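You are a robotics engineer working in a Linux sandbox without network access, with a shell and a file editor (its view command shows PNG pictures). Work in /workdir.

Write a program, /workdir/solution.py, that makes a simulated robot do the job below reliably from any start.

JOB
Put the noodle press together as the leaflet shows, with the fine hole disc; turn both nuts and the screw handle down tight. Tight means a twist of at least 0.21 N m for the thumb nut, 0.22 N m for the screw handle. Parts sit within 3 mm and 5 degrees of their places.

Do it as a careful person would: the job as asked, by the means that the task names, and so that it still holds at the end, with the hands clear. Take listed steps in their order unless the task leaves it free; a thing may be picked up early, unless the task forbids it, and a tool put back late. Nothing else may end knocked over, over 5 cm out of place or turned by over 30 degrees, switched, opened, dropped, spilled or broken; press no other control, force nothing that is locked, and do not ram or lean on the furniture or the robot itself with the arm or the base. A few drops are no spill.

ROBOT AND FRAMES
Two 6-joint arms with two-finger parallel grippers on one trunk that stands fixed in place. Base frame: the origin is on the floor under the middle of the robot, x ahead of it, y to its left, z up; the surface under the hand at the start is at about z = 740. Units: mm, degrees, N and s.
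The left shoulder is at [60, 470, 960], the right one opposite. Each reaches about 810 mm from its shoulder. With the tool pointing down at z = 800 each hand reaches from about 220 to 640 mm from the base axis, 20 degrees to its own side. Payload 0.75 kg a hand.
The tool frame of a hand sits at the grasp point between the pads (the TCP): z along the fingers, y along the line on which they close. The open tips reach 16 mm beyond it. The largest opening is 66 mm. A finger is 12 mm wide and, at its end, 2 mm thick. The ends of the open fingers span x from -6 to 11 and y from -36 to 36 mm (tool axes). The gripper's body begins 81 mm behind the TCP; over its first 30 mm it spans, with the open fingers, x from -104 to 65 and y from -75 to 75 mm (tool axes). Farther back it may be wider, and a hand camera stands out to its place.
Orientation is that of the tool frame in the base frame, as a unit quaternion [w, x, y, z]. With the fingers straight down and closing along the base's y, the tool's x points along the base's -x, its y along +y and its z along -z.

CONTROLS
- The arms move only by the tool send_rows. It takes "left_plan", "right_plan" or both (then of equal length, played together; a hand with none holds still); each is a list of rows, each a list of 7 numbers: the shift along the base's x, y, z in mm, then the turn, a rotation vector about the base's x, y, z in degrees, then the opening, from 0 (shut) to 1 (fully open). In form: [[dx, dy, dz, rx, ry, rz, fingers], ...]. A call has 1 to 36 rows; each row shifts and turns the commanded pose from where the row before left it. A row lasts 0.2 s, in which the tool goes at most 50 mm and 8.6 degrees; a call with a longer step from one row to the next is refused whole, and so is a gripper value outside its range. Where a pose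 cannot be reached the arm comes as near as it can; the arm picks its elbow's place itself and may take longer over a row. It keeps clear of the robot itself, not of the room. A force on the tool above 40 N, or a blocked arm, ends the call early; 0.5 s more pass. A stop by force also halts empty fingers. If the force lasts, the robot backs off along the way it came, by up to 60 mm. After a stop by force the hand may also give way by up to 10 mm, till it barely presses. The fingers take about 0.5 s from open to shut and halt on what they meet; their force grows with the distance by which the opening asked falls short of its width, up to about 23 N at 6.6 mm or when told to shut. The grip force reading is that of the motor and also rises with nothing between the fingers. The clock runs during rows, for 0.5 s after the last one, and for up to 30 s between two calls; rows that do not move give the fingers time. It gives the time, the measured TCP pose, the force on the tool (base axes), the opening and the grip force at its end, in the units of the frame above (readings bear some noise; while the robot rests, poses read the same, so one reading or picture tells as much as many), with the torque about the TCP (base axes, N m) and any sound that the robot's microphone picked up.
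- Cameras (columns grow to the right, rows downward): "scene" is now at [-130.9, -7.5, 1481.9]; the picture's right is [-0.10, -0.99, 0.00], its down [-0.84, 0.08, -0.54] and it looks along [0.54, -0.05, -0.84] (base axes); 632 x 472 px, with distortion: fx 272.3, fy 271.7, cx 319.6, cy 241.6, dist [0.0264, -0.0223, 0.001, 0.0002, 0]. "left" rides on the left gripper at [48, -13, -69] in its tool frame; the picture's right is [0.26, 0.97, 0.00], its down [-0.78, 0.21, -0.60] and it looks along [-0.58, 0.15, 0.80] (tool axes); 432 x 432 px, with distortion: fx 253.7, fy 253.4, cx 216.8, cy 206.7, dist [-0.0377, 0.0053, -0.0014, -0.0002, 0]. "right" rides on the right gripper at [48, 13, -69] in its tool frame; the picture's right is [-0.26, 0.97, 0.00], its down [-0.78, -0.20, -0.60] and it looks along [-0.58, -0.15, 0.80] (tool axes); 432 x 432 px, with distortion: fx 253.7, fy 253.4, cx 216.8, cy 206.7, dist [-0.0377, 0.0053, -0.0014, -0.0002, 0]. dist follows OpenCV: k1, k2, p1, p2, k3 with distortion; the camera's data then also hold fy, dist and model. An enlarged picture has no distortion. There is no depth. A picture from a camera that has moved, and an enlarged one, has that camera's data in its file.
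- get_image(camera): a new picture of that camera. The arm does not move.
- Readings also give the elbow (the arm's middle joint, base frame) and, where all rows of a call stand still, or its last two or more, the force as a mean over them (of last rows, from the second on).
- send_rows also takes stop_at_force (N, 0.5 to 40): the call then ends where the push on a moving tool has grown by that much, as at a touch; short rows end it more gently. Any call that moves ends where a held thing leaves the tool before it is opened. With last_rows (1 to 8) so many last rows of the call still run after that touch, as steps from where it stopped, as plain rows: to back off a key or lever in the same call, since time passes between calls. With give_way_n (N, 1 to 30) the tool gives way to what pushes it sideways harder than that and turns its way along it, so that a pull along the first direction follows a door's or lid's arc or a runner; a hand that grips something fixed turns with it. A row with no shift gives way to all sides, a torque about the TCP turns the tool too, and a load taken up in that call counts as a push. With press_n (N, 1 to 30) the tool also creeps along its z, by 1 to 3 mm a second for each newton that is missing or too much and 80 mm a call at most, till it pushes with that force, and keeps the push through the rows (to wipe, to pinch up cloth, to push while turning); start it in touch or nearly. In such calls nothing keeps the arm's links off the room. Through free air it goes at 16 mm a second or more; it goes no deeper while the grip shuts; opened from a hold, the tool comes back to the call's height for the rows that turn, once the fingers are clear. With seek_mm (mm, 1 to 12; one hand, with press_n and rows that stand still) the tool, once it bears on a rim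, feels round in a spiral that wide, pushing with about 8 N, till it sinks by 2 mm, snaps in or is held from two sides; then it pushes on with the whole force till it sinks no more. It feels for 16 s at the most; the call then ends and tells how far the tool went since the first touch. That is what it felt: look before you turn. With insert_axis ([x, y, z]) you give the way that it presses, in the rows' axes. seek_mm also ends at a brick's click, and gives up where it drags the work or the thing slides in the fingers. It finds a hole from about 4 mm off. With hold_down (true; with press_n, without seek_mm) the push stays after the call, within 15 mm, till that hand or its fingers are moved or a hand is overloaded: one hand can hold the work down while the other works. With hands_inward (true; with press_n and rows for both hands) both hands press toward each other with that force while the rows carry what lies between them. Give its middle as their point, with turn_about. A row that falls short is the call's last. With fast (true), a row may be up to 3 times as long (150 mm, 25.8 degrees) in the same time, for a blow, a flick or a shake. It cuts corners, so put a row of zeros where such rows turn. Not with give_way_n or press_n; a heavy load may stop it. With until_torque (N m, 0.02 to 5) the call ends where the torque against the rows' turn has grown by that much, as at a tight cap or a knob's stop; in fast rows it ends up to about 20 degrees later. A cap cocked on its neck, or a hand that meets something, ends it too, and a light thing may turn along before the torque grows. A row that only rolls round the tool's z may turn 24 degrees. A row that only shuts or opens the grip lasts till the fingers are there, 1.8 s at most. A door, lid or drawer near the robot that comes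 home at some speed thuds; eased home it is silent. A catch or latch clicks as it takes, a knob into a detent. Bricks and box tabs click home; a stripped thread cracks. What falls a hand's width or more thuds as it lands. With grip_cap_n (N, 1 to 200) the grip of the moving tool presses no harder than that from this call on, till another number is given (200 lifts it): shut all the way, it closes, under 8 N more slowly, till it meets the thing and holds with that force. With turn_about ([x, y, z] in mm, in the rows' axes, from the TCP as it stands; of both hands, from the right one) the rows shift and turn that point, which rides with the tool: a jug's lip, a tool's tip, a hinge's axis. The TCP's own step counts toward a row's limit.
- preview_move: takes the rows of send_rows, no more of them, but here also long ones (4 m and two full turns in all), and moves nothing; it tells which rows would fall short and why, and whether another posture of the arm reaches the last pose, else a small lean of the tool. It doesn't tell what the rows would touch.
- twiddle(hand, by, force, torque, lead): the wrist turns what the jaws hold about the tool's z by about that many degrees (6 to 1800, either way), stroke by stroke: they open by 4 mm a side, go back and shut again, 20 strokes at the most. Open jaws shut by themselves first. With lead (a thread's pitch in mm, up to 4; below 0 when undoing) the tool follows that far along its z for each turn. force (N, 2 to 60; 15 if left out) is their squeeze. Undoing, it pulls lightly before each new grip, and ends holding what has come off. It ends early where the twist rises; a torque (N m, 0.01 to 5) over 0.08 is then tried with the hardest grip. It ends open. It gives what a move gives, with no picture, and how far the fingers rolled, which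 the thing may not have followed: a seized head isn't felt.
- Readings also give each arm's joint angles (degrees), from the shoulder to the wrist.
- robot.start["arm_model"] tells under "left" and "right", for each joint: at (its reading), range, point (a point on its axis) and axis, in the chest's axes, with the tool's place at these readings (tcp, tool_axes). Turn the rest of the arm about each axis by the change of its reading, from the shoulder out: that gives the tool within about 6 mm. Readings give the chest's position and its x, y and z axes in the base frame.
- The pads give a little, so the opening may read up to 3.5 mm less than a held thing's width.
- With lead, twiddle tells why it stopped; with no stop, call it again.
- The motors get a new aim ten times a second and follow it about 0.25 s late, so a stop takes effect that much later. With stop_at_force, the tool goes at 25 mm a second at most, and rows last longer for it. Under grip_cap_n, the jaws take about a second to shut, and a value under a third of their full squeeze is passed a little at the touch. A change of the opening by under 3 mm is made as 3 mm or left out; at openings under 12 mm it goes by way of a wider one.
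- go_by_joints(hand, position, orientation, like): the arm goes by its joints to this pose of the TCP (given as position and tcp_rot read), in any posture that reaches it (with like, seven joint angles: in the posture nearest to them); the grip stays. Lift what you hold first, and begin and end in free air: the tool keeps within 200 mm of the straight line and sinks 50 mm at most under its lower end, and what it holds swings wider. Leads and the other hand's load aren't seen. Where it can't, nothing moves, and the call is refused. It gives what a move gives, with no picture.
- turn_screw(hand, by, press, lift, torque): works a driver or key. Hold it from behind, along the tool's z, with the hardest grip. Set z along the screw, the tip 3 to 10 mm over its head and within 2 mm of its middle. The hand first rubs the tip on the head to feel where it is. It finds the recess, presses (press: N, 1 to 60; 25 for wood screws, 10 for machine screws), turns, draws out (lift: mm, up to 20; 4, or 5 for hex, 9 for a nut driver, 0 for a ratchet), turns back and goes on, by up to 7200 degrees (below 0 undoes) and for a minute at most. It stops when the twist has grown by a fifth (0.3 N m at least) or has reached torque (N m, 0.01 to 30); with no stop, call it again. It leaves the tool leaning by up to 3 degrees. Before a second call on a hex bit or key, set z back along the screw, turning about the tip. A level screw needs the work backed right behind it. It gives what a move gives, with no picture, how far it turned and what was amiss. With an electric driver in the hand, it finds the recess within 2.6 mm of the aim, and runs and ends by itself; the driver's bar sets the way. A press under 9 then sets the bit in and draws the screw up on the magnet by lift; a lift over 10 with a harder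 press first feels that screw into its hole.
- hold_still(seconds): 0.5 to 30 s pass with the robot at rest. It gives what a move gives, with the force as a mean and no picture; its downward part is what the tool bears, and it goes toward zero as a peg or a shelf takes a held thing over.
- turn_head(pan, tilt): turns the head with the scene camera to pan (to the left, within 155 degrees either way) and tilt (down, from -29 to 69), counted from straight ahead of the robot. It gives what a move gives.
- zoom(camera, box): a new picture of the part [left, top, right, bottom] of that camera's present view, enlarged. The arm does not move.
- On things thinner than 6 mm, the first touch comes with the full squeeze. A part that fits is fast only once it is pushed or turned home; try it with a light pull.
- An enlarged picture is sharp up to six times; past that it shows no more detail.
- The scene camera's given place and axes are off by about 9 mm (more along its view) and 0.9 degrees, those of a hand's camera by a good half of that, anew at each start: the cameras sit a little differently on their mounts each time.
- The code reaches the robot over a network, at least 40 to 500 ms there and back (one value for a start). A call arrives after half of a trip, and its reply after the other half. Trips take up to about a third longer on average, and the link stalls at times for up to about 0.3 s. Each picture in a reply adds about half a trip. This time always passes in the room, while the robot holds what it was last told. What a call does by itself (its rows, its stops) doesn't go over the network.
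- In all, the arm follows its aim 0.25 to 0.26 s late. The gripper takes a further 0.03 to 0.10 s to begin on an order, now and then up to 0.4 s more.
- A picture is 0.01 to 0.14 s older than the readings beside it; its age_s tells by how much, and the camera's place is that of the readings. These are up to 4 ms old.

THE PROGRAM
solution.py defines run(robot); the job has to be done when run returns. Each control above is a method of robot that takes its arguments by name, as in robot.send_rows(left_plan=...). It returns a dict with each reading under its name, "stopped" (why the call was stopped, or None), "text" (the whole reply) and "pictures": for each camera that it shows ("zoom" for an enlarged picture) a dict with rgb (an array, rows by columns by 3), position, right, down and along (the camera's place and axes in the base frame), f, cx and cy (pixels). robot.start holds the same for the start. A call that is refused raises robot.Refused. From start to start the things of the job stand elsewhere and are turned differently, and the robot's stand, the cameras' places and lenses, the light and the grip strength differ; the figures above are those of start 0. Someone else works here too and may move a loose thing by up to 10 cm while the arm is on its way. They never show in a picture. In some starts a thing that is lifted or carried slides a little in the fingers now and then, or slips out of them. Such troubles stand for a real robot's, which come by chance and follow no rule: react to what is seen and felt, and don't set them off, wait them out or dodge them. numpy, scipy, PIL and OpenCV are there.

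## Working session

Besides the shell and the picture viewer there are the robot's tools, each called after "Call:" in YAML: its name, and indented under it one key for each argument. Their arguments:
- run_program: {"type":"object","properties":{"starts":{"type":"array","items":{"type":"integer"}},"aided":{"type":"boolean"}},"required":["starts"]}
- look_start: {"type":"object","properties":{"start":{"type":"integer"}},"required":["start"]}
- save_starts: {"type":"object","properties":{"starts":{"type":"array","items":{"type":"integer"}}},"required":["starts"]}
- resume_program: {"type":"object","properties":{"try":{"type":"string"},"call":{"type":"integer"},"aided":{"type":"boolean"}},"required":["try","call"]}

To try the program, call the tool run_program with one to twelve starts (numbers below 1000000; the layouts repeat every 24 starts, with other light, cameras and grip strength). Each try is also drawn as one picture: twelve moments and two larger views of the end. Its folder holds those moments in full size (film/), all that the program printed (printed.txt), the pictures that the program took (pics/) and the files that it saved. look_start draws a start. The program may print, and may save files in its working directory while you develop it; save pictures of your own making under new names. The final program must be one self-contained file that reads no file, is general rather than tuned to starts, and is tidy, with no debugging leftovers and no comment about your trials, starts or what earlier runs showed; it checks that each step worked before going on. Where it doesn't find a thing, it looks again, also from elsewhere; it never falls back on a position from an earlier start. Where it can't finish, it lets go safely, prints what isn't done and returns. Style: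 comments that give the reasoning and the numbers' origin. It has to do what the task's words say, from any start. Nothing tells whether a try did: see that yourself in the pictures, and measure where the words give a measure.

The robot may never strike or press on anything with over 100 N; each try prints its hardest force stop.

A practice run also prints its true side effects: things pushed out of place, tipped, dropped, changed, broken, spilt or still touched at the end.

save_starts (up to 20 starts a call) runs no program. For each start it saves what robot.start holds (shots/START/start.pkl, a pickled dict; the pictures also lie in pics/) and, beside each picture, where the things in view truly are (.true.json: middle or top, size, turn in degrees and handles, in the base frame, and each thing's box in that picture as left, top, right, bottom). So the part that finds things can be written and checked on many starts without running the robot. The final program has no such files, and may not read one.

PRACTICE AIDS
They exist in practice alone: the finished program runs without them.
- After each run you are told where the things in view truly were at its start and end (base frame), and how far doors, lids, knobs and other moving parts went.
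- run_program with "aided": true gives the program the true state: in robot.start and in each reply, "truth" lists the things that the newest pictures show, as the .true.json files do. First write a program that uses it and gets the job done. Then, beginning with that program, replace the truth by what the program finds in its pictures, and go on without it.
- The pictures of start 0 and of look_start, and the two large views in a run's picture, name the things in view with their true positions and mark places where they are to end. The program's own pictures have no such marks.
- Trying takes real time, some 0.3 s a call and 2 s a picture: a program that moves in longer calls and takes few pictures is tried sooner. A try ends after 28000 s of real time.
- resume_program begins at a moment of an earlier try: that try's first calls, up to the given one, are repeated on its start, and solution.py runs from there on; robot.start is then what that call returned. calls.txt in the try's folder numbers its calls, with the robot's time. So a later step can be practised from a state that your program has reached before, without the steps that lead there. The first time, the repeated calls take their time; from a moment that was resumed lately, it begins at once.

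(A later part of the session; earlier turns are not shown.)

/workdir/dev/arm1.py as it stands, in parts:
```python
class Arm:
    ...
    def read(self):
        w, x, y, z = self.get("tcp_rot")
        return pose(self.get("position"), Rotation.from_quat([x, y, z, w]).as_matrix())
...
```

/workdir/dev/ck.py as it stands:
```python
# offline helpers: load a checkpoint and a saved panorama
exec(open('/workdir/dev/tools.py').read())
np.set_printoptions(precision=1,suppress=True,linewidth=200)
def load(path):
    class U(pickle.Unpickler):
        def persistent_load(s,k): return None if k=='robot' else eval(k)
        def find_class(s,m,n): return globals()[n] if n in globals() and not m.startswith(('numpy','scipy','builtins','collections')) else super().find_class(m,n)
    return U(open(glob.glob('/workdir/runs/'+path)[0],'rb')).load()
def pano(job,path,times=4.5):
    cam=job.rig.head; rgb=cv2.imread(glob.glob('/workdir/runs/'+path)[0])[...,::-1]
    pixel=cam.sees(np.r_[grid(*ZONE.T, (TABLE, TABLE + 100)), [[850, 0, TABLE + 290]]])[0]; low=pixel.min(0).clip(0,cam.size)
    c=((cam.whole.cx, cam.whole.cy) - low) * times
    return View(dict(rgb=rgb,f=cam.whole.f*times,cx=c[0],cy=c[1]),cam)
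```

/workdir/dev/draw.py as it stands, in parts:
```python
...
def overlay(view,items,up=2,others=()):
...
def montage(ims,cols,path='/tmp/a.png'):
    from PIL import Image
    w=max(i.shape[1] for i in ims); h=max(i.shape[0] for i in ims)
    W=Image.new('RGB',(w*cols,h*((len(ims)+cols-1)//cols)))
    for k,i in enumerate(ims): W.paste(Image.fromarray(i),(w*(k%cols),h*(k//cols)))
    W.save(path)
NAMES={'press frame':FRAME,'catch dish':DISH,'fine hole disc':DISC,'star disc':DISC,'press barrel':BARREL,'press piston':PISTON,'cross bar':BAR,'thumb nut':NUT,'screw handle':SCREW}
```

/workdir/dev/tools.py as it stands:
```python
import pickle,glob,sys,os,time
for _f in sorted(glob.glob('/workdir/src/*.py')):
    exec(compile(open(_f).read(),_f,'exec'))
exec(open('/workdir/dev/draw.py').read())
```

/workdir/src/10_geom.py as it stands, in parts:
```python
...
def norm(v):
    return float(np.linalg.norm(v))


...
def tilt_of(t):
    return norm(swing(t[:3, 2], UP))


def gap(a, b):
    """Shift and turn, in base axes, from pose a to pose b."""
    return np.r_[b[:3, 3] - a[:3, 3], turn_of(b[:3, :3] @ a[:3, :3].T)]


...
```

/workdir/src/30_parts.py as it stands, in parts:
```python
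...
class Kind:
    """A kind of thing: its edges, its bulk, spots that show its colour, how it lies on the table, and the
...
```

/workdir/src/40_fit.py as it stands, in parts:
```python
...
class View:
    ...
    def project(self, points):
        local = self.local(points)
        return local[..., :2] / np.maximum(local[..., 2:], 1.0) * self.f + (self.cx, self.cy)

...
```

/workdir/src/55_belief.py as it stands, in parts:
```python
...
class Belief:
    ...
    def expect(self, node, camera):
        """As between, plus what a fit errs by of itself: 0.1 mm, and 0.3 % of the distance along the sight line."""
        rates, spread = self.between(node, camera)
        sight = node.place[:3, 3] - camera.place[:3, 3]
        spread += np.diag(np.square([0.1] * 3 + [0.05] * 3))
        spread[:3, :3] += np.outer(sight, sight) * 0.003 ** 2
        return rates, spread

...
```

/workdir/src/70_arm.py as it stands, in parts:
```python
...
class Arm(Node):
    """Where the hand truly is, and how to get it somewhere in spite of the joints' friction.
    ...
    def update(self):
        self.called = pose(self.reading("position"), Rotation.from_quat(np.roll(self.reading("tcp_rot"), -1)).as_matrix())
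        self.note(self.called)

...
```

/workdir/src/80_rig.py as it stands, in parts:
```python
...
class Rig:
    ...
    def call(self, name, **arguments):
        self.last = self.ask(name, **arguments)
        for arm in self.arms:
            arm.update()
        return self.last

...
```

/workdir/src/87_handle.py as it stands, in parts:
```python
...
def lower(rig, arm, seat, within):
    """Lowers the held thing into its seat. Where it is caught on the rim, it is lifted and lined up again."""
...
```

```bash
cd /workdir
cat > dev/harness.py <<'EOF'
# ======== DEV HARNESS ========
import pickle,time,os,traceback,json,resource,builtins
exec(open('/workdir/dev/draw.py').read())
LOGF=None
def print(*a,**k):
    global LOGF
    LOGF=LOGF or open('log.txt','a',buffering=1)
    builtins.print(*a,**k,file=LOGF)
def say(*a): builtins.print(*a,flush=True); print(*a)
class Spy:
    def __init__(s,robot): s._r=robot; s.start=robot.start; s.n=0; s.truth={}; s.t=0; s._note(robot.start); s.f=open('readings.txt','a',buffering=1)
    def _note(s,r):
        s.t=r.get('time',s.t)
        if r.get('truth'): s.now=r['truth']; s.truth.update({t['name']+(str(i) if 'nut' in t['name'] else ''):t for i,t in enumerate(r['truth'])})
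    def __getattr__(s,name):
        f=getattr(s._r,name)
        if name=='Refused': return f
        def g(**kw):
            s.n+=1; r=f(**kw); s._note(r)
            if name!='zoom':
                h='left' if 'left_plan' in kw else 'right'
                s.f.write(json.dumps([s.n,s.t,h,len(kw.get(h+'_plan',[])),*[r.get(h+'_'+k) for k in('position','joint angles','ft_force','torque','opening','finger_force')],r.get('stopped')])+'\n')
            if r.get('stopped'): print('  !! stop at call',s.n,name,r['stopped'])
            if 'heard' in r.get('text','').lower(): print('  !! sound at',s.n,[l for l in r['text'].split('\n') if 'heard' in l.lower()])
            return r
        return g
SPY=None; LOGV=[]
_fitted=Rig.fitted
def fitted(self,*a,**k):
    f=_fitted(self,*a,**k); LOGV[:]=[f]; return f
Rig.fitted=fitted
_observe=Rig.observe
def observe(self,view,node,*a,**k):
    before=node.place; cam=view.camera
    ok=_observe(self,view,node,*a,**k); f=LOGV[-1]
    name=getattr(node,'name','fingers'); d=gap(before,f.place)
    tr=''
    if "now" in SPY.__dict__ and node not in self.arms:
        T=[t for t in SPY.now if NAMES.get(t['name']) is node.kind]
        if T:
            t=min(T,key=lambda t:norm(node.middle-t['centre'])); tr=' err %s tilt %.1f/%s'%(np.round(node.middle-t['centre'],1),tilt_of(node.place),t.get('tilt'))
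    print('    [%d] %s sees %-7s %s sc %.2f n %d sur %.1f d %s%s'%(SPY.n,cam.name,name,'ok' if ok else 'NO',f.score,f.count,f.surprise,np.round(d,1),tr))
    os.makedirs('ov',exist_ok=True); big=view.width>700
    if not big or not os.path.exists('ov/%04d.pkl'%SPY.n) or not ok:
        pickle.dump(dict(jpg=cv2.imencode('.jpg',view.rgb,[cv2.IMWRITE_JPEG_QUALITY,95])[1],f=view.f,cx=view.cx,cy=view.cy,place=view.place,cam=cam.name,
            things=[(t.kind.name,t.place) for t in self.things],jaws=[(a.opening,a.place) for a in self.arms],name=name,fit=f.place,ok=ok,prior=before,
            spread=self.belief.expect(node,cam)[1],truth=SPY.__dict__.get('now')),open('ov/%04d.pkl'%SPY.n,'wb'))
    return ok
Rig.observe=observe
_settle=Arm.settle
def settle(self,tool,*a,**k):
    n=SPY.n; _settle(self,tool,*a,**k); print('    settle %s in %d: %s'%(self.hand,SPY.n-n,gap(self.place,tool)))
Arm.settle=settle
def _globals():
    return {k:v for k,v in globals().items() if isinstance(v,(Kind,type)) and getattr(v,'__module__',None)==Kind.__module__}
def checkpoint(job,label=''):
    G=_globals(); ids={id(v):k for k,v in G.items()}; ids.update({id(v.shape):k+'.shape' for k,v in G.items() if isinstance(v,Kind)})
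    class P(pickle.Pickler):
        def persistent_id(s,o): return 'robot' if o is job.rig.robot else ids.get(id(o))
    job.rig.last={k:v for k,v in job.rig.last.items() if k!='pictures'}
    with open('ck_%d.pkl'%SPY.n,'wb') as f: P(f).dump(job)
    print('== checkpoint',SPY.n,label,'t=%.0f cpu=%.0f'%(SPY.t,time.process_time()))
def restore(path):
    class U(pickle.Unpickler):
        def persistent_load(s,k): return SPY if k=='robot' else eval(k)
    job=U(open(path,'rb')).load(); SPY.n=int(path.split('_')[-1][:-4])
    r0=[a.read for a in job.rig.arms]
    job.rig.call('hold_still',seconds=0.5)
    print('restored; arms off by',[gap(r,a.read) for r,a in zip(r0,job.rig.arms)])
    return job
def spy(robot):
    global SPY
    SPY=Spy(robot); return SPY
def truth(*names):
    for t in SPY.__dict__.get('now',[]):
        if any(n in t['name'].split() for n in names) and t['centre'][2]>758 or t['centre'][2]<700: print('    TRUTH',*[v for k,v in t.items() if k not in('box','size')])
def guarded(job,f):
    try: f()
    except Exception:
        checkpoint(job,'CRASH'); raise
np.set_printoptions(precision=1,suppress=True,linewidth=200)
EOF
cat dev/draw.py; cat dev/sub.py; cat tools/names.py | head -30; grep -h "scene sees \(dish\|barrel\)" runs/033_start6/printed.txt runs/033_start7/printed.txt | head -20 | cut -c1-140
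```

```text
np.set_printoptions(precision=2,suppress=True,linewidth=200)
def overlay(view,items,up=2,others=()):
    im=cv2.resize(view.rgb,None,fx=up,fy=up,interpolation=cv2.INTER_CUBIC)
    im=(255*(im/255.)**0.7).astype(np.uint8)
    for shape,place in items:
        t=Trace(view,shape,place,[o for o in others if o[0] is not shape or o[1] is not place],spacing=5,most=1000)
        if not len(t): continue
        px,_,_=t.pixels(place)
        for (u,v),w in zip((px+.5)*up-.5,t.weight):
            cv2.circle(im,(int(round(u*16)),int(round(v*16))),12,(255,0,255) if w>=.6 else (0,255,255),-1,cv2.LINE_AA,4)
    return im
def montage(ims,cols,path='/tmp/a.png'):
    from PIL import Image
    w=max(i.shape[1] for i in ims); h=max(i.shape[0] for i in ims)
    W=Image.new('RGB',(w*cols,h*((len(ims)+cols-1)//cols)))
    for k,i in enumerate(ims): W.paste(Image.fromarray(i),(w*(k%cols),h*(k//cols)))
    W.save(path)
NAMES={'press frame':FRAME,'catch dish':DISH,'fine hole disc':DISC,'star disc':DISC,'press barrel':BARREL,'press piston':PISTON,'cross bar':BAR,'thumb nut':NUT,'screw handle':SCREW}
def sub(p,*pairs):
    p='/workdir/'+p; s=open(p).read()
    for a,b in zip(pairs[::2],pairs[1::2]):
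        assert a in s,(p,a); s=s.replace(a,b)
    open(p,'w').write(s)
def between(p,a,b,new):
    p='/workdir/'+p; s=open(p).read(); i=s.index(a); j=s.index(b,i) if b else len(s); open(p,'w').write(s[:i]+new+s[j:])
import ast,builtins,sys,symtable
src=open('/workdir/solution.py').read()
top=symtable.symtable(src,'s','exec'); G={s.get_name() for s in top.get_symbols() if s.is_assigned() or s.is_imported() or s.is_namespace()}|set(dir(builtins))
used=set()
def walk(t):
    for s in t.get_symbols():
        if s.is_referenced() and (s.is_global() or t is top):
            used.add(s.get_name())
            if s.get_name() not in G: print('undefined',s.get_name(),'in',t.get_name())
        if t.get_type()=='function' and s.is_local() and not s.is_referenced() and not s.is_parameter() and s.get_name()!='_' and not any(s.get_name() in c.get_frees() for c in t.get_children() if c.get_type()=='function'): print('unused local',s.get_name(),'in',t.get_name())
    for c in t.get_children(): walk(c)
walk(top)
if len(sys.argv)>1:
    print('unused globals',sorted(G-used-set(dir(builtins))))
    tree=ast.parse(src); attrs={n.attr for n in ast.walk(tree) if isinstance(n,ast.Attribute) and isinstance(n.ctx,ast.Load)}
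    print('unused methods',[f.name for c in ast.walk(tree) if isinstance(c,ast.ClassDef) for f in c.body if isinstance(f,ast.FunctionDef) and f.name not in attrs and not f.name.startswith('__')])
    [22] scene sees dish    NO sc 0.08 n 360 sur 1.6 d [-189.9 -671.6    2.6    0.    -0.1   -0. ] err [ 2.5 10.8  0.5] tilt 0.0/0
    [22] scene sees barrel  NO sc 0.51 n 72 sur 3.5 d [153.8 464.3   8.3   0.1   0.3  -0.2] err [ 1.3 11.8  0. ] tilt 0.0/0
    [64] scene sees dish    NO sc 0.44 n 357 sur 1.0 d [ 0.4  2.1 -0.3 -0.  -0.1  2.9] err [1.3 3.2 0.5] tilt 0.0/0
    [64] scene sees barrel  NO sc 0.37 n 186 sur 5.3 d [-1.8  7.2  1.6  0.   0.   2.5] err [ 0.9 -2.1 -0. ] tilt 0.0/0
    [64] scene sees dish    NO sc 0.11 n 334 sur 13.1 d [ -40.7 -243.4    1.4    0.2    0.2   -1. ] err [1.6 6.7 0.5] tilt 0.0/0
    [64] scene sees barrel  NO sc 0.12 n 133 sur 0.1 d [ 19.3 414.9  -0.6   0.2   0.1   0. ] err [0.3 5.7 0. ] tilt 0.0/0
    [109] scene sees dish    NO sc 0.29 n 360 sur 3.6 d [ 2.6  1.   1.4  0.  -0.1  2.5] err [-3.8  4.7  0.5] tilt 0.0/0
    [109] scene sees barrel  NO sc 0.39 n 186 sur 0.3 d [-2.   0.5  1.4  0.  -0.   1.1] err [0.3 5.7 0. ] tilt 0.0/0
    [109] scene sees dish    NO sc 0.12 n 343 sur 0.1 d [-154.7 -503.2   -0.2   -0.1    0.2   -0.3] err [0.  5.8 0.5] tilt 0.0/0
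    [109] scene sees barrel  NO sc 0.14 n 134 sur 0.0 d [ 20.2 415.3  -1.    0.1  -0.1   0. ] err [-1.2  6.1  0. ] tilt 0.0/0
    [177] scene sees barrel  NO sc 0.38 n 186 sur 0.4 d [-0.2  0.4  1.2  0.   0.  -2.7] err [-1.2  6.1  0. ] tilt 0.0/0
    [177] scene sees barrel  NO sc 0.10 n 175 sur 0.0 d [152.9 373.2  -1.4   0.   -0.   -0.1] err [-0.9  6.7  0. ] tilt 0.0/0
    [197] scene sees barrel  NO sc 0.38 n 187 sur 0.3 d [-0.5 -0.1  1.2  0.   0.   2. ] err [-0.9  6.7  0. ] tilt 0.0/0
    [197] scene sees barrel  NO sc 0.08 n 176 sur 0.2 d [150.2 361.9  -1.1   0.   -0.1  -0.1] err [-0.9  6.7  0. ] tilt 0.0/0
    [217] scene sees barrel  NO sc 0.39 n 187 sur 0.4 d [-0.8 -0.2  1.5  0.   0.   1.2] err [-0.9  6.7  0. ] tilt 0.0/0
    [217] scene sees barrel  NO sc 0.10 n 176 sur 0.1 d [149.6 359.3   2.6  -0.1   0.   -0.1] err [-0.9  6.6  0. ] tilt 0.0/0
    [17] scene sees dish    NO sc 0.15 n 366 sur 2.0 d [ -53.3 -261.9    4.2    0.1   -0.    -2.2] err [-8.2  5.1  0.5] tilt 0.0/0
    [17] scene sees barrel  ok sc 0.25 n 167 sur 8.1 d [ -83.5 -437.4  -19.6   -0.2   -0.    -0. ] err [-9.8  3.4  0. ] tilt 0.0/0
    [61] scene sees dish    NO sc 0.35 n 358 sur 3.2 d [-0.6  3.5  0.7 -0.   0.  -2.6] err [-8.3 -1.4  0.5] tilt 0.0/0
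    [61] scene sees barrel  ok sc 0.69 n 169 sur 1.3 d [-2.1 -0.2  2.6  0.   0.   0.4] err [-9.2  1.  -0. ] tilt 0.0/0
```

```bash
cd /workdir; cat > /tmp/t.py <<'EOF'
exec(open('/workdir/dev/ck.py').read())
ims=[]
for run,n in (('033_start6',64),('033_start7',61)):
    job=load('%s/ck_%d.pkl'%(run,n)); rig=job.rig; v=pano(job,'%s/ov/%04d.jpg'%(run,n))
    im=overlay(v,[(t.shape,t.place) for t in rig.things],2)
    for t in (job.dish,job.barrel):
        u,w=(v.project(t.middle)*2).astype(int); ims.append(im[w-200:w+200,u-250:u+250])
montage(ims,2)
EOF
python3 /tmp/t.py && echo ok
```

```text
ok
```

```bash
cd /workdir; ls; wc -l src/*; cat src/10_geom.py src/20_shape.py src/30_parts.py
```

```text
dev
pics
runs
shots
solution.py
src
start0
tools
   107 src/10_geom.py
   145 src/20_shape.py
   219 src/30_parts.py
   212 src/40_fit.py
    46 src/50_kin.py
   160 src/55_belief.py
    44 src/60_room.py
   236 src/70_arm.py
    85 src/75_find.py
   165 src/80_rig.py
   361 src/85_plan.py
   262 src/87_handle.py
   115 src/88_thread.py
   242 src/90_job.py
  2399 total
import collections
import functools
import itertools

import cv2
import numpy as np
from scipy.spatial import ConvexHull
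from scipy.spatial.distance import cdist
from scipy.spatial.transform import Rotation

UP = np.array([0.0, 0.0, 1.0])
TABLE = 740.0  # height of the work surface, from the task


# ---------------------------------------------------------------- poses (4 x 4, mm and degrees)

def rot(vector):
    return cv2.Rodrigues(np.radians(np.asarray(vector, float)))[0]


def turn_of(matrix):
    return Rotation.from_matrix(matrix[:3, :3]).as_rotvec(degrees=True)


def pose(place=(0, 0, 0), turn=(0, 0, 0)):
    out = np.eye(4)
    out[:3, :3] = turn if np.ndim(turn) == 2 else rot(turn)
    out[:3, 3] = place
    return out


def upright(x, y, z, yaw=0.0):
    return pose((x, y, z), (0, 0, yaw))


def spun(angle):
    return upright(0, 0, 0, angle)


def inv(t):
    return pose(-t[:3, :3].T @ t[:3, 3], t[:3, :3].T)


def apply(t, points):
    return np.asarray(points, float) @ t[:3, :3].T + t[:3, 3]


def shifted(t, by):
    return pose(t[:3, 3] + by, t[:3, :3])


def turned_about(t, point, turn):
    return pose(point, turn) @ shifted(t, -point)


def unit(v):
    v = np.asarray(v, float)
    return v / np.maximum(np.linalg.norm(v, axis=-1, keepdims=True), 1e-12)


def norm(v):
    return float(np.linalg.norm(v))


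def wrap(angle, period=360.0):
    return (angle + period / 2) % period - period / 2


def bearing(v):
    return float(np.degrees(np.arctan2(v[1], v[0])))


def yaw_of(t):
    return bearing(t[:3, 0])


def swing(a, b):
    """The least turn that takes direction a to direction b."""
    a, b = unit(a), unit(b)
    axis = np.cross(a, b)
    return unit(axis) * np.degrees(np.arctan2(norm(axis), a @ b))


def tilt_of(t):
    return norm(swing(t[:3, 2], UP))


def gap(a, b):
    """Shift and turn, in base axes, from pose a to pose b."""
    return np.r_[b[:3, 3] - a[:3, 3], turn_of(b[:3, :3] @ a[:3, :3].T)]


def nudged(t, by):
    return pose(t[:3, 3] + by[:3], rot(by[3:]) @ t[:3, :3])


def lever(arm):
    """Takes a small shift and turn about one point to the same about a point that lies arm farther."""
    out = np.eye(6)
    out[:3, 3:] = np.radians(np.cross(np.eye(3), arm)).T
    return out


def both_turned(t):
    return np.kron(np.eye(2), t[:3, :3])


# ---------------------------------------------------------------- shapes: edges to look for, solids that hide them

class Shape:
    """Edge samples and solids of one rigid thing, in its own frame.

    A sample has a point, a tangent, the normals of the two faces that meet there, the radius by which
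    the edge is rounded, and weights for when it shows as an outline and as a crease.
    """

    def __init__(self, step=1.5):
        self.step = step
        self.rows = []
        self.cones = np.zeros((0, 6))
        self.hulls = []
        self.group = 0

    def _add(self, points, tangent, n1, n2, radius, outline, crease, smear=0.0):
        self.group += 1
        columns = [points, tangent, n1, n2]
        count = len(points)
        extra = [np.broadcast_to(v, count)[:, None] for v in (radius, outline, crease, smear, self.group)]
        self.rows.append(np.hstack([np.broadcast_to(c, (count, 3)) for c in columns] + extra))

    def _along(self, a, b, count=None):
        a, b = np.asarray(a, float), np.asarray(b, float)
        count = count or max(2, int(norm(np.round(b - a)) / self.step))
        return a + (b - a) * ((np.arange(count) + 0.5) / count)[:, None]

    def line(self, a, b, n1, n2, radius=0.0, outline=1.0, crease=0.0):
        self._add(self._along(a, b), unit(np.subtract(b, a)), unit(n1), unit(n2), radius, outline, crease)

    def rod(self, a, b, radius, weight=1.0, smear=0.0):
        """The two outlines of a round rod; smear averages the picture along it, over a thread's pitch."""
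        for side in (1, -1):
            self._add(self._along(a, b), side * unit(np.subtract(b, a)), 0, 0, radius, weight, 0, smear)

    def circle(self, at, r, z, n1, n2, outline=1.0, crease=0.0, smear=0.0):
        count = max(12, int(2 * np.pi * round(r) / self.step))
        angle = np.arange(count) * 2 * np.pi / count
        out = np.c_[np.cos(angle), np.sin(angle), np.zeros(count)]
        normals = [out * n[0] + UP * n[1] for n in (unit(n1), unit(n2))]
        self._add(out * r + (*at, z), np.cross(UP, out), *normals, 0, outline, crease, smear)

    def turned(self, profile, at=(0, 0), closed=False, ribs=0):
        """A lathed solid. The profile runs anticlockwise in (r, z): (r, z, outline weight, crease weight)."""
        corners = np.array([p[:2] for p in profile], float)
        ends = np.roll(corners, -1, 0)
        normals = unit((ends - corners)[:, ::-1] * (1, -1))
        last = len(profile) if closed else len(profile) - 1
        for i, (r, z, outline, crease) in enumerate(profile):
            if (closed or 0 < i < last) and (outline or crease):
                self.circle(at, r, z, normals[i - 1], normals[i], outline, crease, ribs and r * 2 * np.pi / ribs)
            if i < last:
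                self.cones = np.vstack([self.cones, (*at, r, z, *ends[i])])

    def solid(self, points):
        self.hulls.append(ConvexHull(np.asarray(points, float)).equations)

    def box(self, low, high, radius=0.0, top=0.0, bottom=1.0, sides=0.0):
        """A box with rounded edges; top and sides weigh its creases, bottom its lower outline."""
        low, high = np.add(low, radius, dtype=float), np.subtract(high, radius, dtype=float)
        axes = np.eye(3)
        self.hulls.append(np.r_[np.c_[axes, -high], np.c_[-axes, low]])
        for k in range(3):
            i, j = (k + 1) % 3, (k + 2) % 3
            for si, sj in itertools.product((-1, 1), repeat=2):
                a = low.copy()
                a[i], a[j] = (low, high)[si > 0][i], (low, high)[sj > 0][j]
                b = a.copy()
                b[k] = high[k]
                below = k < 2 and a[2] == low[2]
                self.line(a, b, si * axes[i], sj * axes[j], radius, bottom if below else 1.0,
                          sides if k == 2 else 0.0 if below else top)

    def done(self):
        rows = np.vstack(self.rows)
        self.point, self.tangent, self.n1, self.n2 = (rows[:, i:i + 3] for i in (0, 3, 6, 9))
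        self.radius, self.outline, self.crease, self.smear, self.group = rows[:, 12:].T
        self.smooth = ~self.n1.any(1)
        low = (self.point - self.radius[:, None]).min(0)
        high = (self.point + self.radius[:, None]).max(0)
        self.middle, self.size = (low + high) / 2, norm(high - low)
        return self

    def edges(self, eye, which=slice(None)):
        """Where the samples lie as seen from eye, their weights, and a way out of the solid from each."""
        point, n1, n2 = self.point[which], self.n1[which], self.n2[which]
        radius, smooth = self.radius[which], self.smooth[which]
        view = unit(eye - point)
        side = unit(np.cross(self.tangent[which], view))
        side *= np.where(smooth | ((side * (n1 + n2)).sum(1) > 0), 1, -1)[:, None]
        # A sight line grazes a round edge a little before its middle.
        across = np.linalg.norm(np.cross(self.tangent[which], eye - point), axis=1)
        lead = np.clip(radius / np.maximum(across, 1e-6), 0, 0.9)[:, None]
        toward = unit(view - self.tangent[which] * (view * self.tangent[which]).sum(1, keepdims=True))
        side = side * np.sqrt(1 - lead ** 2) + toward * lead
        f1, f2 = (n1 * view).sum(1), (n2 * view).sum(1)
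        outline = smooth | (f1 * f2 < 0)
        crease = (f1 > 0.03) & (f2 > 0.03)
        out = np.where(outline[:, None], side, unit(n1 + n2))
        weight = np.where(outline, self.outline[which], np.where(crease, self.crease[which], 0))
        return point + out * radius[:, None], weight, out

    def hides(self, points, eye):
        """Whether this shape lies between each of the points and the eye (all in its own frame)."""
        ray = eye - points
        hit = np.zeros(len(points), bool)
        with np.errstate(divide="ignore", invalid="ignore"):
            for planes in self.hulls:
                rate = ray @ planes[:, :3].T
                t = -(points @ planes[:, :3].T + planes[:, 3]) / np.where(rate == 0, 1e-12, rate)
                enter = np.where(rate < 0, t, 0).max(1).clip(0)
                hit |= enter < np.where(rate >= 0, t, 1).min(1).clip(None, 1)
            if len(self.cones):
                cx, cy, r0, z0, r1, z1 = self.cones.T
                x, y, z = points[:, :1] - cx, points[:, 1:2] - cy, points[:, 2:]
                dx, dy, dz = ray[:, :1], ray[:, 1:2], ray[:, 2:]
                flat = abs(z1 - z0) < 1e-6
                t = (z0 - z) / dz
                r = np.hypot(x + t * dx, y + t * dy)
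                hit |= (flat & (t > 0) & (t < 1) & ((r - r0) * (r - r1) < 0)).any(1)
                slope = np.where(flat, 0, (r1 - r0) / np.where(flat, 1, z1 - z0))
                r, dr = r0 + slope * (z - z0), slope * dz
                a, b, c = dx * dx + dy * dy - dr * dr, x * dx + y * dy - r * dr, x * x + y * y - r * r
                root = np.sqrt(b * b - a * c)
                for t in ((-b - root) / a, (-b + root) / a):
                    height = z + t * dz
                    hit |= (~flat & (t > 0) & (t < 1) & ((height - z0) * (height - z1) < 0)).any(1)
        return hit


class Balls:
    """A rough outline of an arm, for what it hides."""

    def __init__(self, balls):
        self.balls, self.middle = balls, balls[:, :3].mean(0)
        self.size = 2 * (np.linalg.norm(balls[:, :3] - self.middle, axis=1) + balls[:, 3]).max()

    def hides(self, points, eye):
        ray, centres = points - eye, self.balls[:, :3] - eye
        along = unit(ray) @ centres.T
        within = (centres ** 2).sum(1) - along ** 2 < self.balls[:, 3] ** 2
        return (within & (along > 0) & (along < np.linalg.norm(ray, axis=1)[:, None])).any(1)


# ---------------------------------------------------------------- the things of the job (sizes measured in pictures)

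def can(r, z0, z1, x=0.0, wall=np.inf):
    """A block of bulk, for keeping clear: centre, half sizes, corner radius, wall thickness."""
    return x, 0, (z0 + z1) / 2, 0, 0, (z1 - z0) / 2, r, wall


def slab(low, high):
    return (*np.add(low, high) / 2, *np.subtract(high, low) / 2, 0, np.inf)


def ring_of(r, z, count=8, x=0.0):
    angle = np.arange(count) * 2 * np.pi / count
    return np.c_[x + r * np.cos(angle), r * np.sin(angle), np.full(count, z)]


def grid(xs, ys, zs):
    return np.array(list(itertools.product(xs, ys, zs)), float)


class Kind:
    """A kind of thing: its edges, its bulk, spots that show its colour, how it lies on the table, and the
    turn after which it looks the same (0 for a round thing)."""

    def __init__(self, name, shape, bulk, spots, period=0, rest=pose()):
        self.name, self.shape, self.spots, self.period, self.rest = name, shape.done(), spots, period, rest
        self.bulk, self.yaws = np.array(bulk, float), (0, max(period, 1), 6)
        self.balls = np.vstack([self._skin(*block) for block in self.bulk])

    @staticmethod
    def _skin(x, y, z, hx, hy, hz, r, _):
        """Points (as balls of no radius) on the outside of one block."""
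        def steps(half):
            return np.linspace(-half, half, int(half / 9) + 2)
        if r:
            points = np.vstack([ring_of(r, h, int(r / 3) + 6) for h in steps(hz)])
        else:
            points = grid(steps(hx), steps(hy), steps(hz))
        return np.c_[points + (x, y, z), np.zeros(len(points))]

    def lying(self, x, y, yaw=0.0):
        return upright(x, y, TABLE, yaw) @ self.rest


BASE_TOP, LEDGE, RING_TOP, BAR_SEAT, NUT_SEAT, BOSS_TOP, STUD_TOP = 14.0, 75.0, 90.0, 190.0, 204.0, 212.0, 220.0
STUD = 75.0  # from the frame's middle to a post
HANDLE = (0, 0, 90)  # the middle of the screw's handle, from its tip


def frame_kind():
    s, bulk = Shape(), [slab((-95, -65, 0), (95, 65, BASE_TOP)), can(33, 70, RING_TOP, wall=5)]
    s.box((-95, -65, -1), (95, 65, BASE_TOP), 5.5, bottom=0.5)
    for x in (-STUD, STUD):
        s.rod((x, 0, 21), (x, 0, 190), 7)
        s.rod((x, 0, 191), (x, 0, 218), 3.7, 0.6, 2.5)
        s.turned([(11, 12, 0, 0), (11, 18, 0.3, 0), (7, 20, 0, 0), (7, 190, 1, 0.3), (3.6, 190, 0, 0),
                  (3.6, 219, 0, 0), (3.3, STUD_TOP, 1, 0.3), (0, STUD_TOP, 0, 0)], (x, 0))
        near, far = sorted(np.sign(x) * np.array([31, 86]))
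        s.box((near, -11, 70), (far, 11, 82), 2)
        bulk += [can(7, 12, 190, x), can(4, 190, STUD_TOP, x), can(11, 12, 18, x), slab((near, -11, 70), (far, 11, 82))]
    s.turned([(19, 70, 1, 0), (33, 70, 1, 0), (33, RING_TOP, 1, 0.5), (28.4, RING_TOP, 1, 0.5), (26.3, LEDGE, 0, 0.3),
              (19, LEDGE, 1, 0.3)], closed=True)
    s.rod((0, 0, 70), (0, 0, RING_TOP), 33)
    return Kind("frame", s, bulk, {"green": grid((-85, -45, 0, 45, 85), (-55, -30, 30, 55), [BASE_TOP])}, 180)


def dish_kind():
    s = Shape()
    s.turned([(0, 0, 0, 0), (41.4, 0, 1, 0), (50.35, 16.1, 1, 0), (50.5, 17, 1, 0.5), (47.35, 17, 1, 1),
              (40.6, 1.2, 0, 1), (0, 1.2, 0, 0)])
    return Kind("dish", s, [can(50.3, 0, 17, wall=9)], {"grey": np.r_[ring_of(44, 9, 12), ring_of(20, 1)]})


def disc_kind():
    s = Shape(1.0)
    s.turned([(0, 0, 0, 0), (23.7, 0, 1, 0), (25.5, 1.8, 1, 0), (25.5, 2.4, 1, 0), (24.9, 3, 1, 0), (0, 3, 0, 0)])
    # Both discs lie on stands 12 mm high.
    return Kind("disc", s, [can(25.5, 0, 3)], {"brass": ring_of(21.5, 3, 12)}, rest=pose((0, 0, 12)))


def stand_kind():
    s = Shape()
    s.turned([(0, 0, 0, 0), (18, 0, 1, 0), (18, 12, 1, 0), (0, 12, 0, 0)])
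    return Kind("stand", s, [can(18, 0, 12)], {})


def barrel_kind():
    s = Shape()
    s.turned([(21.5, 0, 1, 0), (24, 0, 1, 0), (25, 1, 1, 0), (25, 58.5, 1, 0), (23.5, 60, 1, 0), (21.5, 60, 1, 1)],
             closed=True)
    s.rod((0, 0, 2), (0, 0, 58), 25)
    return Kind("barrel", s, [can(25, 0, 60, wall=3.5)], {"brass": np.r_[ring_of(20, 8), ring_of(20, 28)]})


def piston_kind():
    s = Shape(1.0)
    s.turned([(0, 0, 0, 0), (19.9, 0, 1, 0), (20.9, 1, 1, 0), (20.9, 19, 1, 0), (19.9, 20, 1, 0), (8.9, 20, 0, 0.4),
              (8.9, 74, 1, 0), (7.9, 75, 1, 0.3), (0, 75, 0, 0)])
    s.rod((0, 0, 2), (0, 0, 18), 20.9)
    s.rod((0, 0, 20), (0, 0, 73), 8.9)
    return Kind("piston", s, [can(20.9, 0, 20), can(8.9, 20, 75)],
                {"grey": np.r_[ring_of(16, 10), grid((0,), (0,), (35, 45, 55, 65))]})


def bar_kind():
    s = Shape()
    s.box((-92, -15, 0), (92, 15, 14), 0.2, top=0.3, bottom=0.6)
    for x in (-STUD, STUD):
        s.circle((x, 0), 4.75, 14, (0, 1), (-1, 0), 1, 1)
    s.turned([(14, 14, 0, 1), (14, 22, 1, 0.3), (8.4, 22, 1, 0.5), (6.4, 20, 0, 0), (0, 20, 0, 0)])
    s.rod((0, 0, 15), (0, 0, 21), 14)
    return Kind("bar", s, [slab((-92, -15, 0), (92, 15, 14)), can(14, 14, 22)],
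                {"green": grid((-86, -60, -45, -30, 30, 45, 60, 86), (-8, 8), (10,)), "brass": ring_of(11, 22, 6)}, 180)


def nut_kind():
    s = Shape(0.8)
    s.turned([(4.3, 0, 0, 0), (9.6, 0, 1, 0), (9.6, 4.8, 0, 0), (14.83, 4.8, 0.6, 0), (14.83, 14.6, 0.6, 0),
              (13.6, 16, 0.6, 0), (4.3, 16, 1, 1)], closed=True, ribs=18)
    s.rod((0, 0, 5), (0, 0, 14.6), 14.9)
    return Kind("nut", s, [can(15, 4.4, 16), can(9.6, 0, 4.4)], {"brass": ring_of(10, 16)})


def screw_kind():
    s = Shape(1.0)
    s.box((-31, -9, 81), (31, 9, 99), 6)
    s.turned([(0, 0, 0, 0), (4, 0, 1, 0), (5, 1.5, 0, 0), (5, 57, 0, 0), (11, 57, 1, 0.5), (11, 63, 1, 0.5),
              (7, 63, 0, 0.3), (7, 83, 0, 0)])
    s.rod((0, 0, 3), (0, 0, 55), 5.56, 0.6, 4)
    s.rod((0, 0, 57), (0, 0, 63), 11)
    s.rod((0, 0, 63), (0, 0, 81), 7)
    # Lying, it rests on collar and handle, so its tip points 3 degrees up.
    return Kind("screw", s, [can(6, 0, 57), can(11, 57, 63), can(7, 63, 81), slab((-31, -9, 81), (31, 9, 99))],
                {"red": grid((-24, -12, 0, 12, 24), (0,), (87, 93)), "grey": grid((0,), (0,), (10, 25, 40, 60))},
                360, pose((0, 60, 14.1), (93, 0, 0)))


def block_kind():
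    s = Shape()
    s.box((-20, -20, 0), (20, 20, 58), 0.3, top=0.4, sides=0.3)
    s.circle((0, 0), 7.5, 58, (0, 1), (-1, 0), 1, 1)
    return Kind("block", s, [slab((-20, -20, 0), (20, 20, 58))],
                {"brass": np.r_[ring_of(15, 58), ring_of(15, 12)]}, 90)


def leaflet_kind():
    """The leaning board, in its own plane: its rim, the printed grid and the dark view from above."""
    s = Shape(4.0)
    s.box((-210, 0, -2), (210, 302, 0), top=1.0)
    lines = [((x, 7), (x, 271)) for x in np.linspace(-201, 201, 6)] + [((-201, y), (201, y)) for y in (7, 139, 271)]
    patch = [(123.4, 38.7), (196.3, 38.7), (196.3, 87.8), (123.4, 87.8)]
    for weight, edges in ((0.4, lines), (1.0, zip(patch, patch[1:] + patch[:1]))):
        for a, b in edges:
            s.line((*a, 0), (*b, 0), UP, UP, 0, 0, weight)
    return Kind("leaflet", s, [slab((-210, 0, -25), (210, 302, 0))], {"green": grid((130, 142, 178, 190), (44, 82), (0,))},
                360, pose((0, -94, 1), (61, 0, 0)))


FRAME, DISH, DISC, STAND, BARREL, PISTON, BAR, NUT, SCREW, BLOCK, LEAFLET = (make() for make in (
    frame_kind, dish_kind, disc_kind, stand_kind, barrel_kind, piston_kind, bar_kind, nut_kind, screw_kind,
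    block_kind, leaflet_kind))
LEAFLET.yaws = (-120, -59, 2)  # it faces the robot


# ---------------------------------------------------------------- the gripper (tool axes)

WIDEST, TIP = 66.0, 16.0


def finger_section(z, opening):
    """x range, inner and outer y of a finger at depth z. The fingers are wedges whose tips meet first."""
    back = TIP - z
    inner = opening / 2 - 0.1 + 0.103 * back
    return -1.8 - 0.371 * back, 8.2 + 0.17 * back, inner, inner + 1.9 + 0.447 * back


def lowest_tip(tool, opening):
    low, high, _, outer = finger_section(TIP, opening)
    return apply(tool, grid((low, high), (-outer, outer), [TIP]))[:, 2].min()


@functools.lru_cache(64)
def jaws(opening):
    """The fingers as the hand's camera sees them."""
    s = Shape(0.7)
    for side in (-1, 1):
        def corner(z, which):
            low, high, inner, outer = finger_section(z, opening)
            x, y = ((high - 0.02 * (TIP - z), inner), (low, inner), (high + 0.02 * (TIP - z) - 0.2, outer), (low, outer))[which]
            return x, side * y, z
        inside, outside, front, back = (0, -side, -0.1), (0, side, 0.35), (1, 0, 0.2), (-1, 0, 0.35)
        s.line(corner(TIP, 0), corner(-29, 0), inside, front)
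        s.line(corner(TIP, 1), corner(-39, 1), inside, back)
        s.line(corner(TIP, 2), corner(-19, 2), outside, front)
        s.line(corner(TIP, 0), corner(TIP, 1), inside, UP)
        s.line(corner(TIP, 0), corner(TIP, 2), front, UP)
        s.solid([corner(z, k) for z in (TIP, -52) for k in range(4)])
        s.solid([corner(z, k) for z in (-36, -75) for k in range(4)]
                + [(30, side * y, -52) for y in finger_section(-52, opening)[2:]])
    return s.done()


@functools.lru_cache(64)
def hand_balls(hand, opening):
    """Balls (x, y, z, radius) that fill the fingers, and those that fill the rest of the hand."""
    fingers = []
    for z in (15, 9, 2, -7, -18, -30, -42, -54, -68):
        low, high, inner, outer = finger_section(max(z, -56), opening)
        r = min((outer - inner) / 2, 1 + (TIP - z) / 4)
        high = 29 if z < -45 else high  # near its root the finger bulges toward the camera
        fingers += [(x, side * (inner + outer) / 2, z, r) for side in (-1, 1)
                    for x in np.linspace(low + 0.7 * r, high - 0.7 * r, 3)]
    body = [(x, y, -95, 17) for x in (-21, 11) for y in np.linspace(-62, 62, 8)]
    body += [(52, 16 if hand == "right" else -16, -93, 17), (32, 0, -98, 14),  # the hand's camera on its stalk
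             (-96, 0, -121, 27), (-80, 0, -138, 27), (-50, 0, -135, 20),  # the housing opposite
             (-8, 0, -130, 38), (0, 0, -165, 33), (0, 0, -200, 38)]
    return np.array(fingers), np.array(body, float)
```

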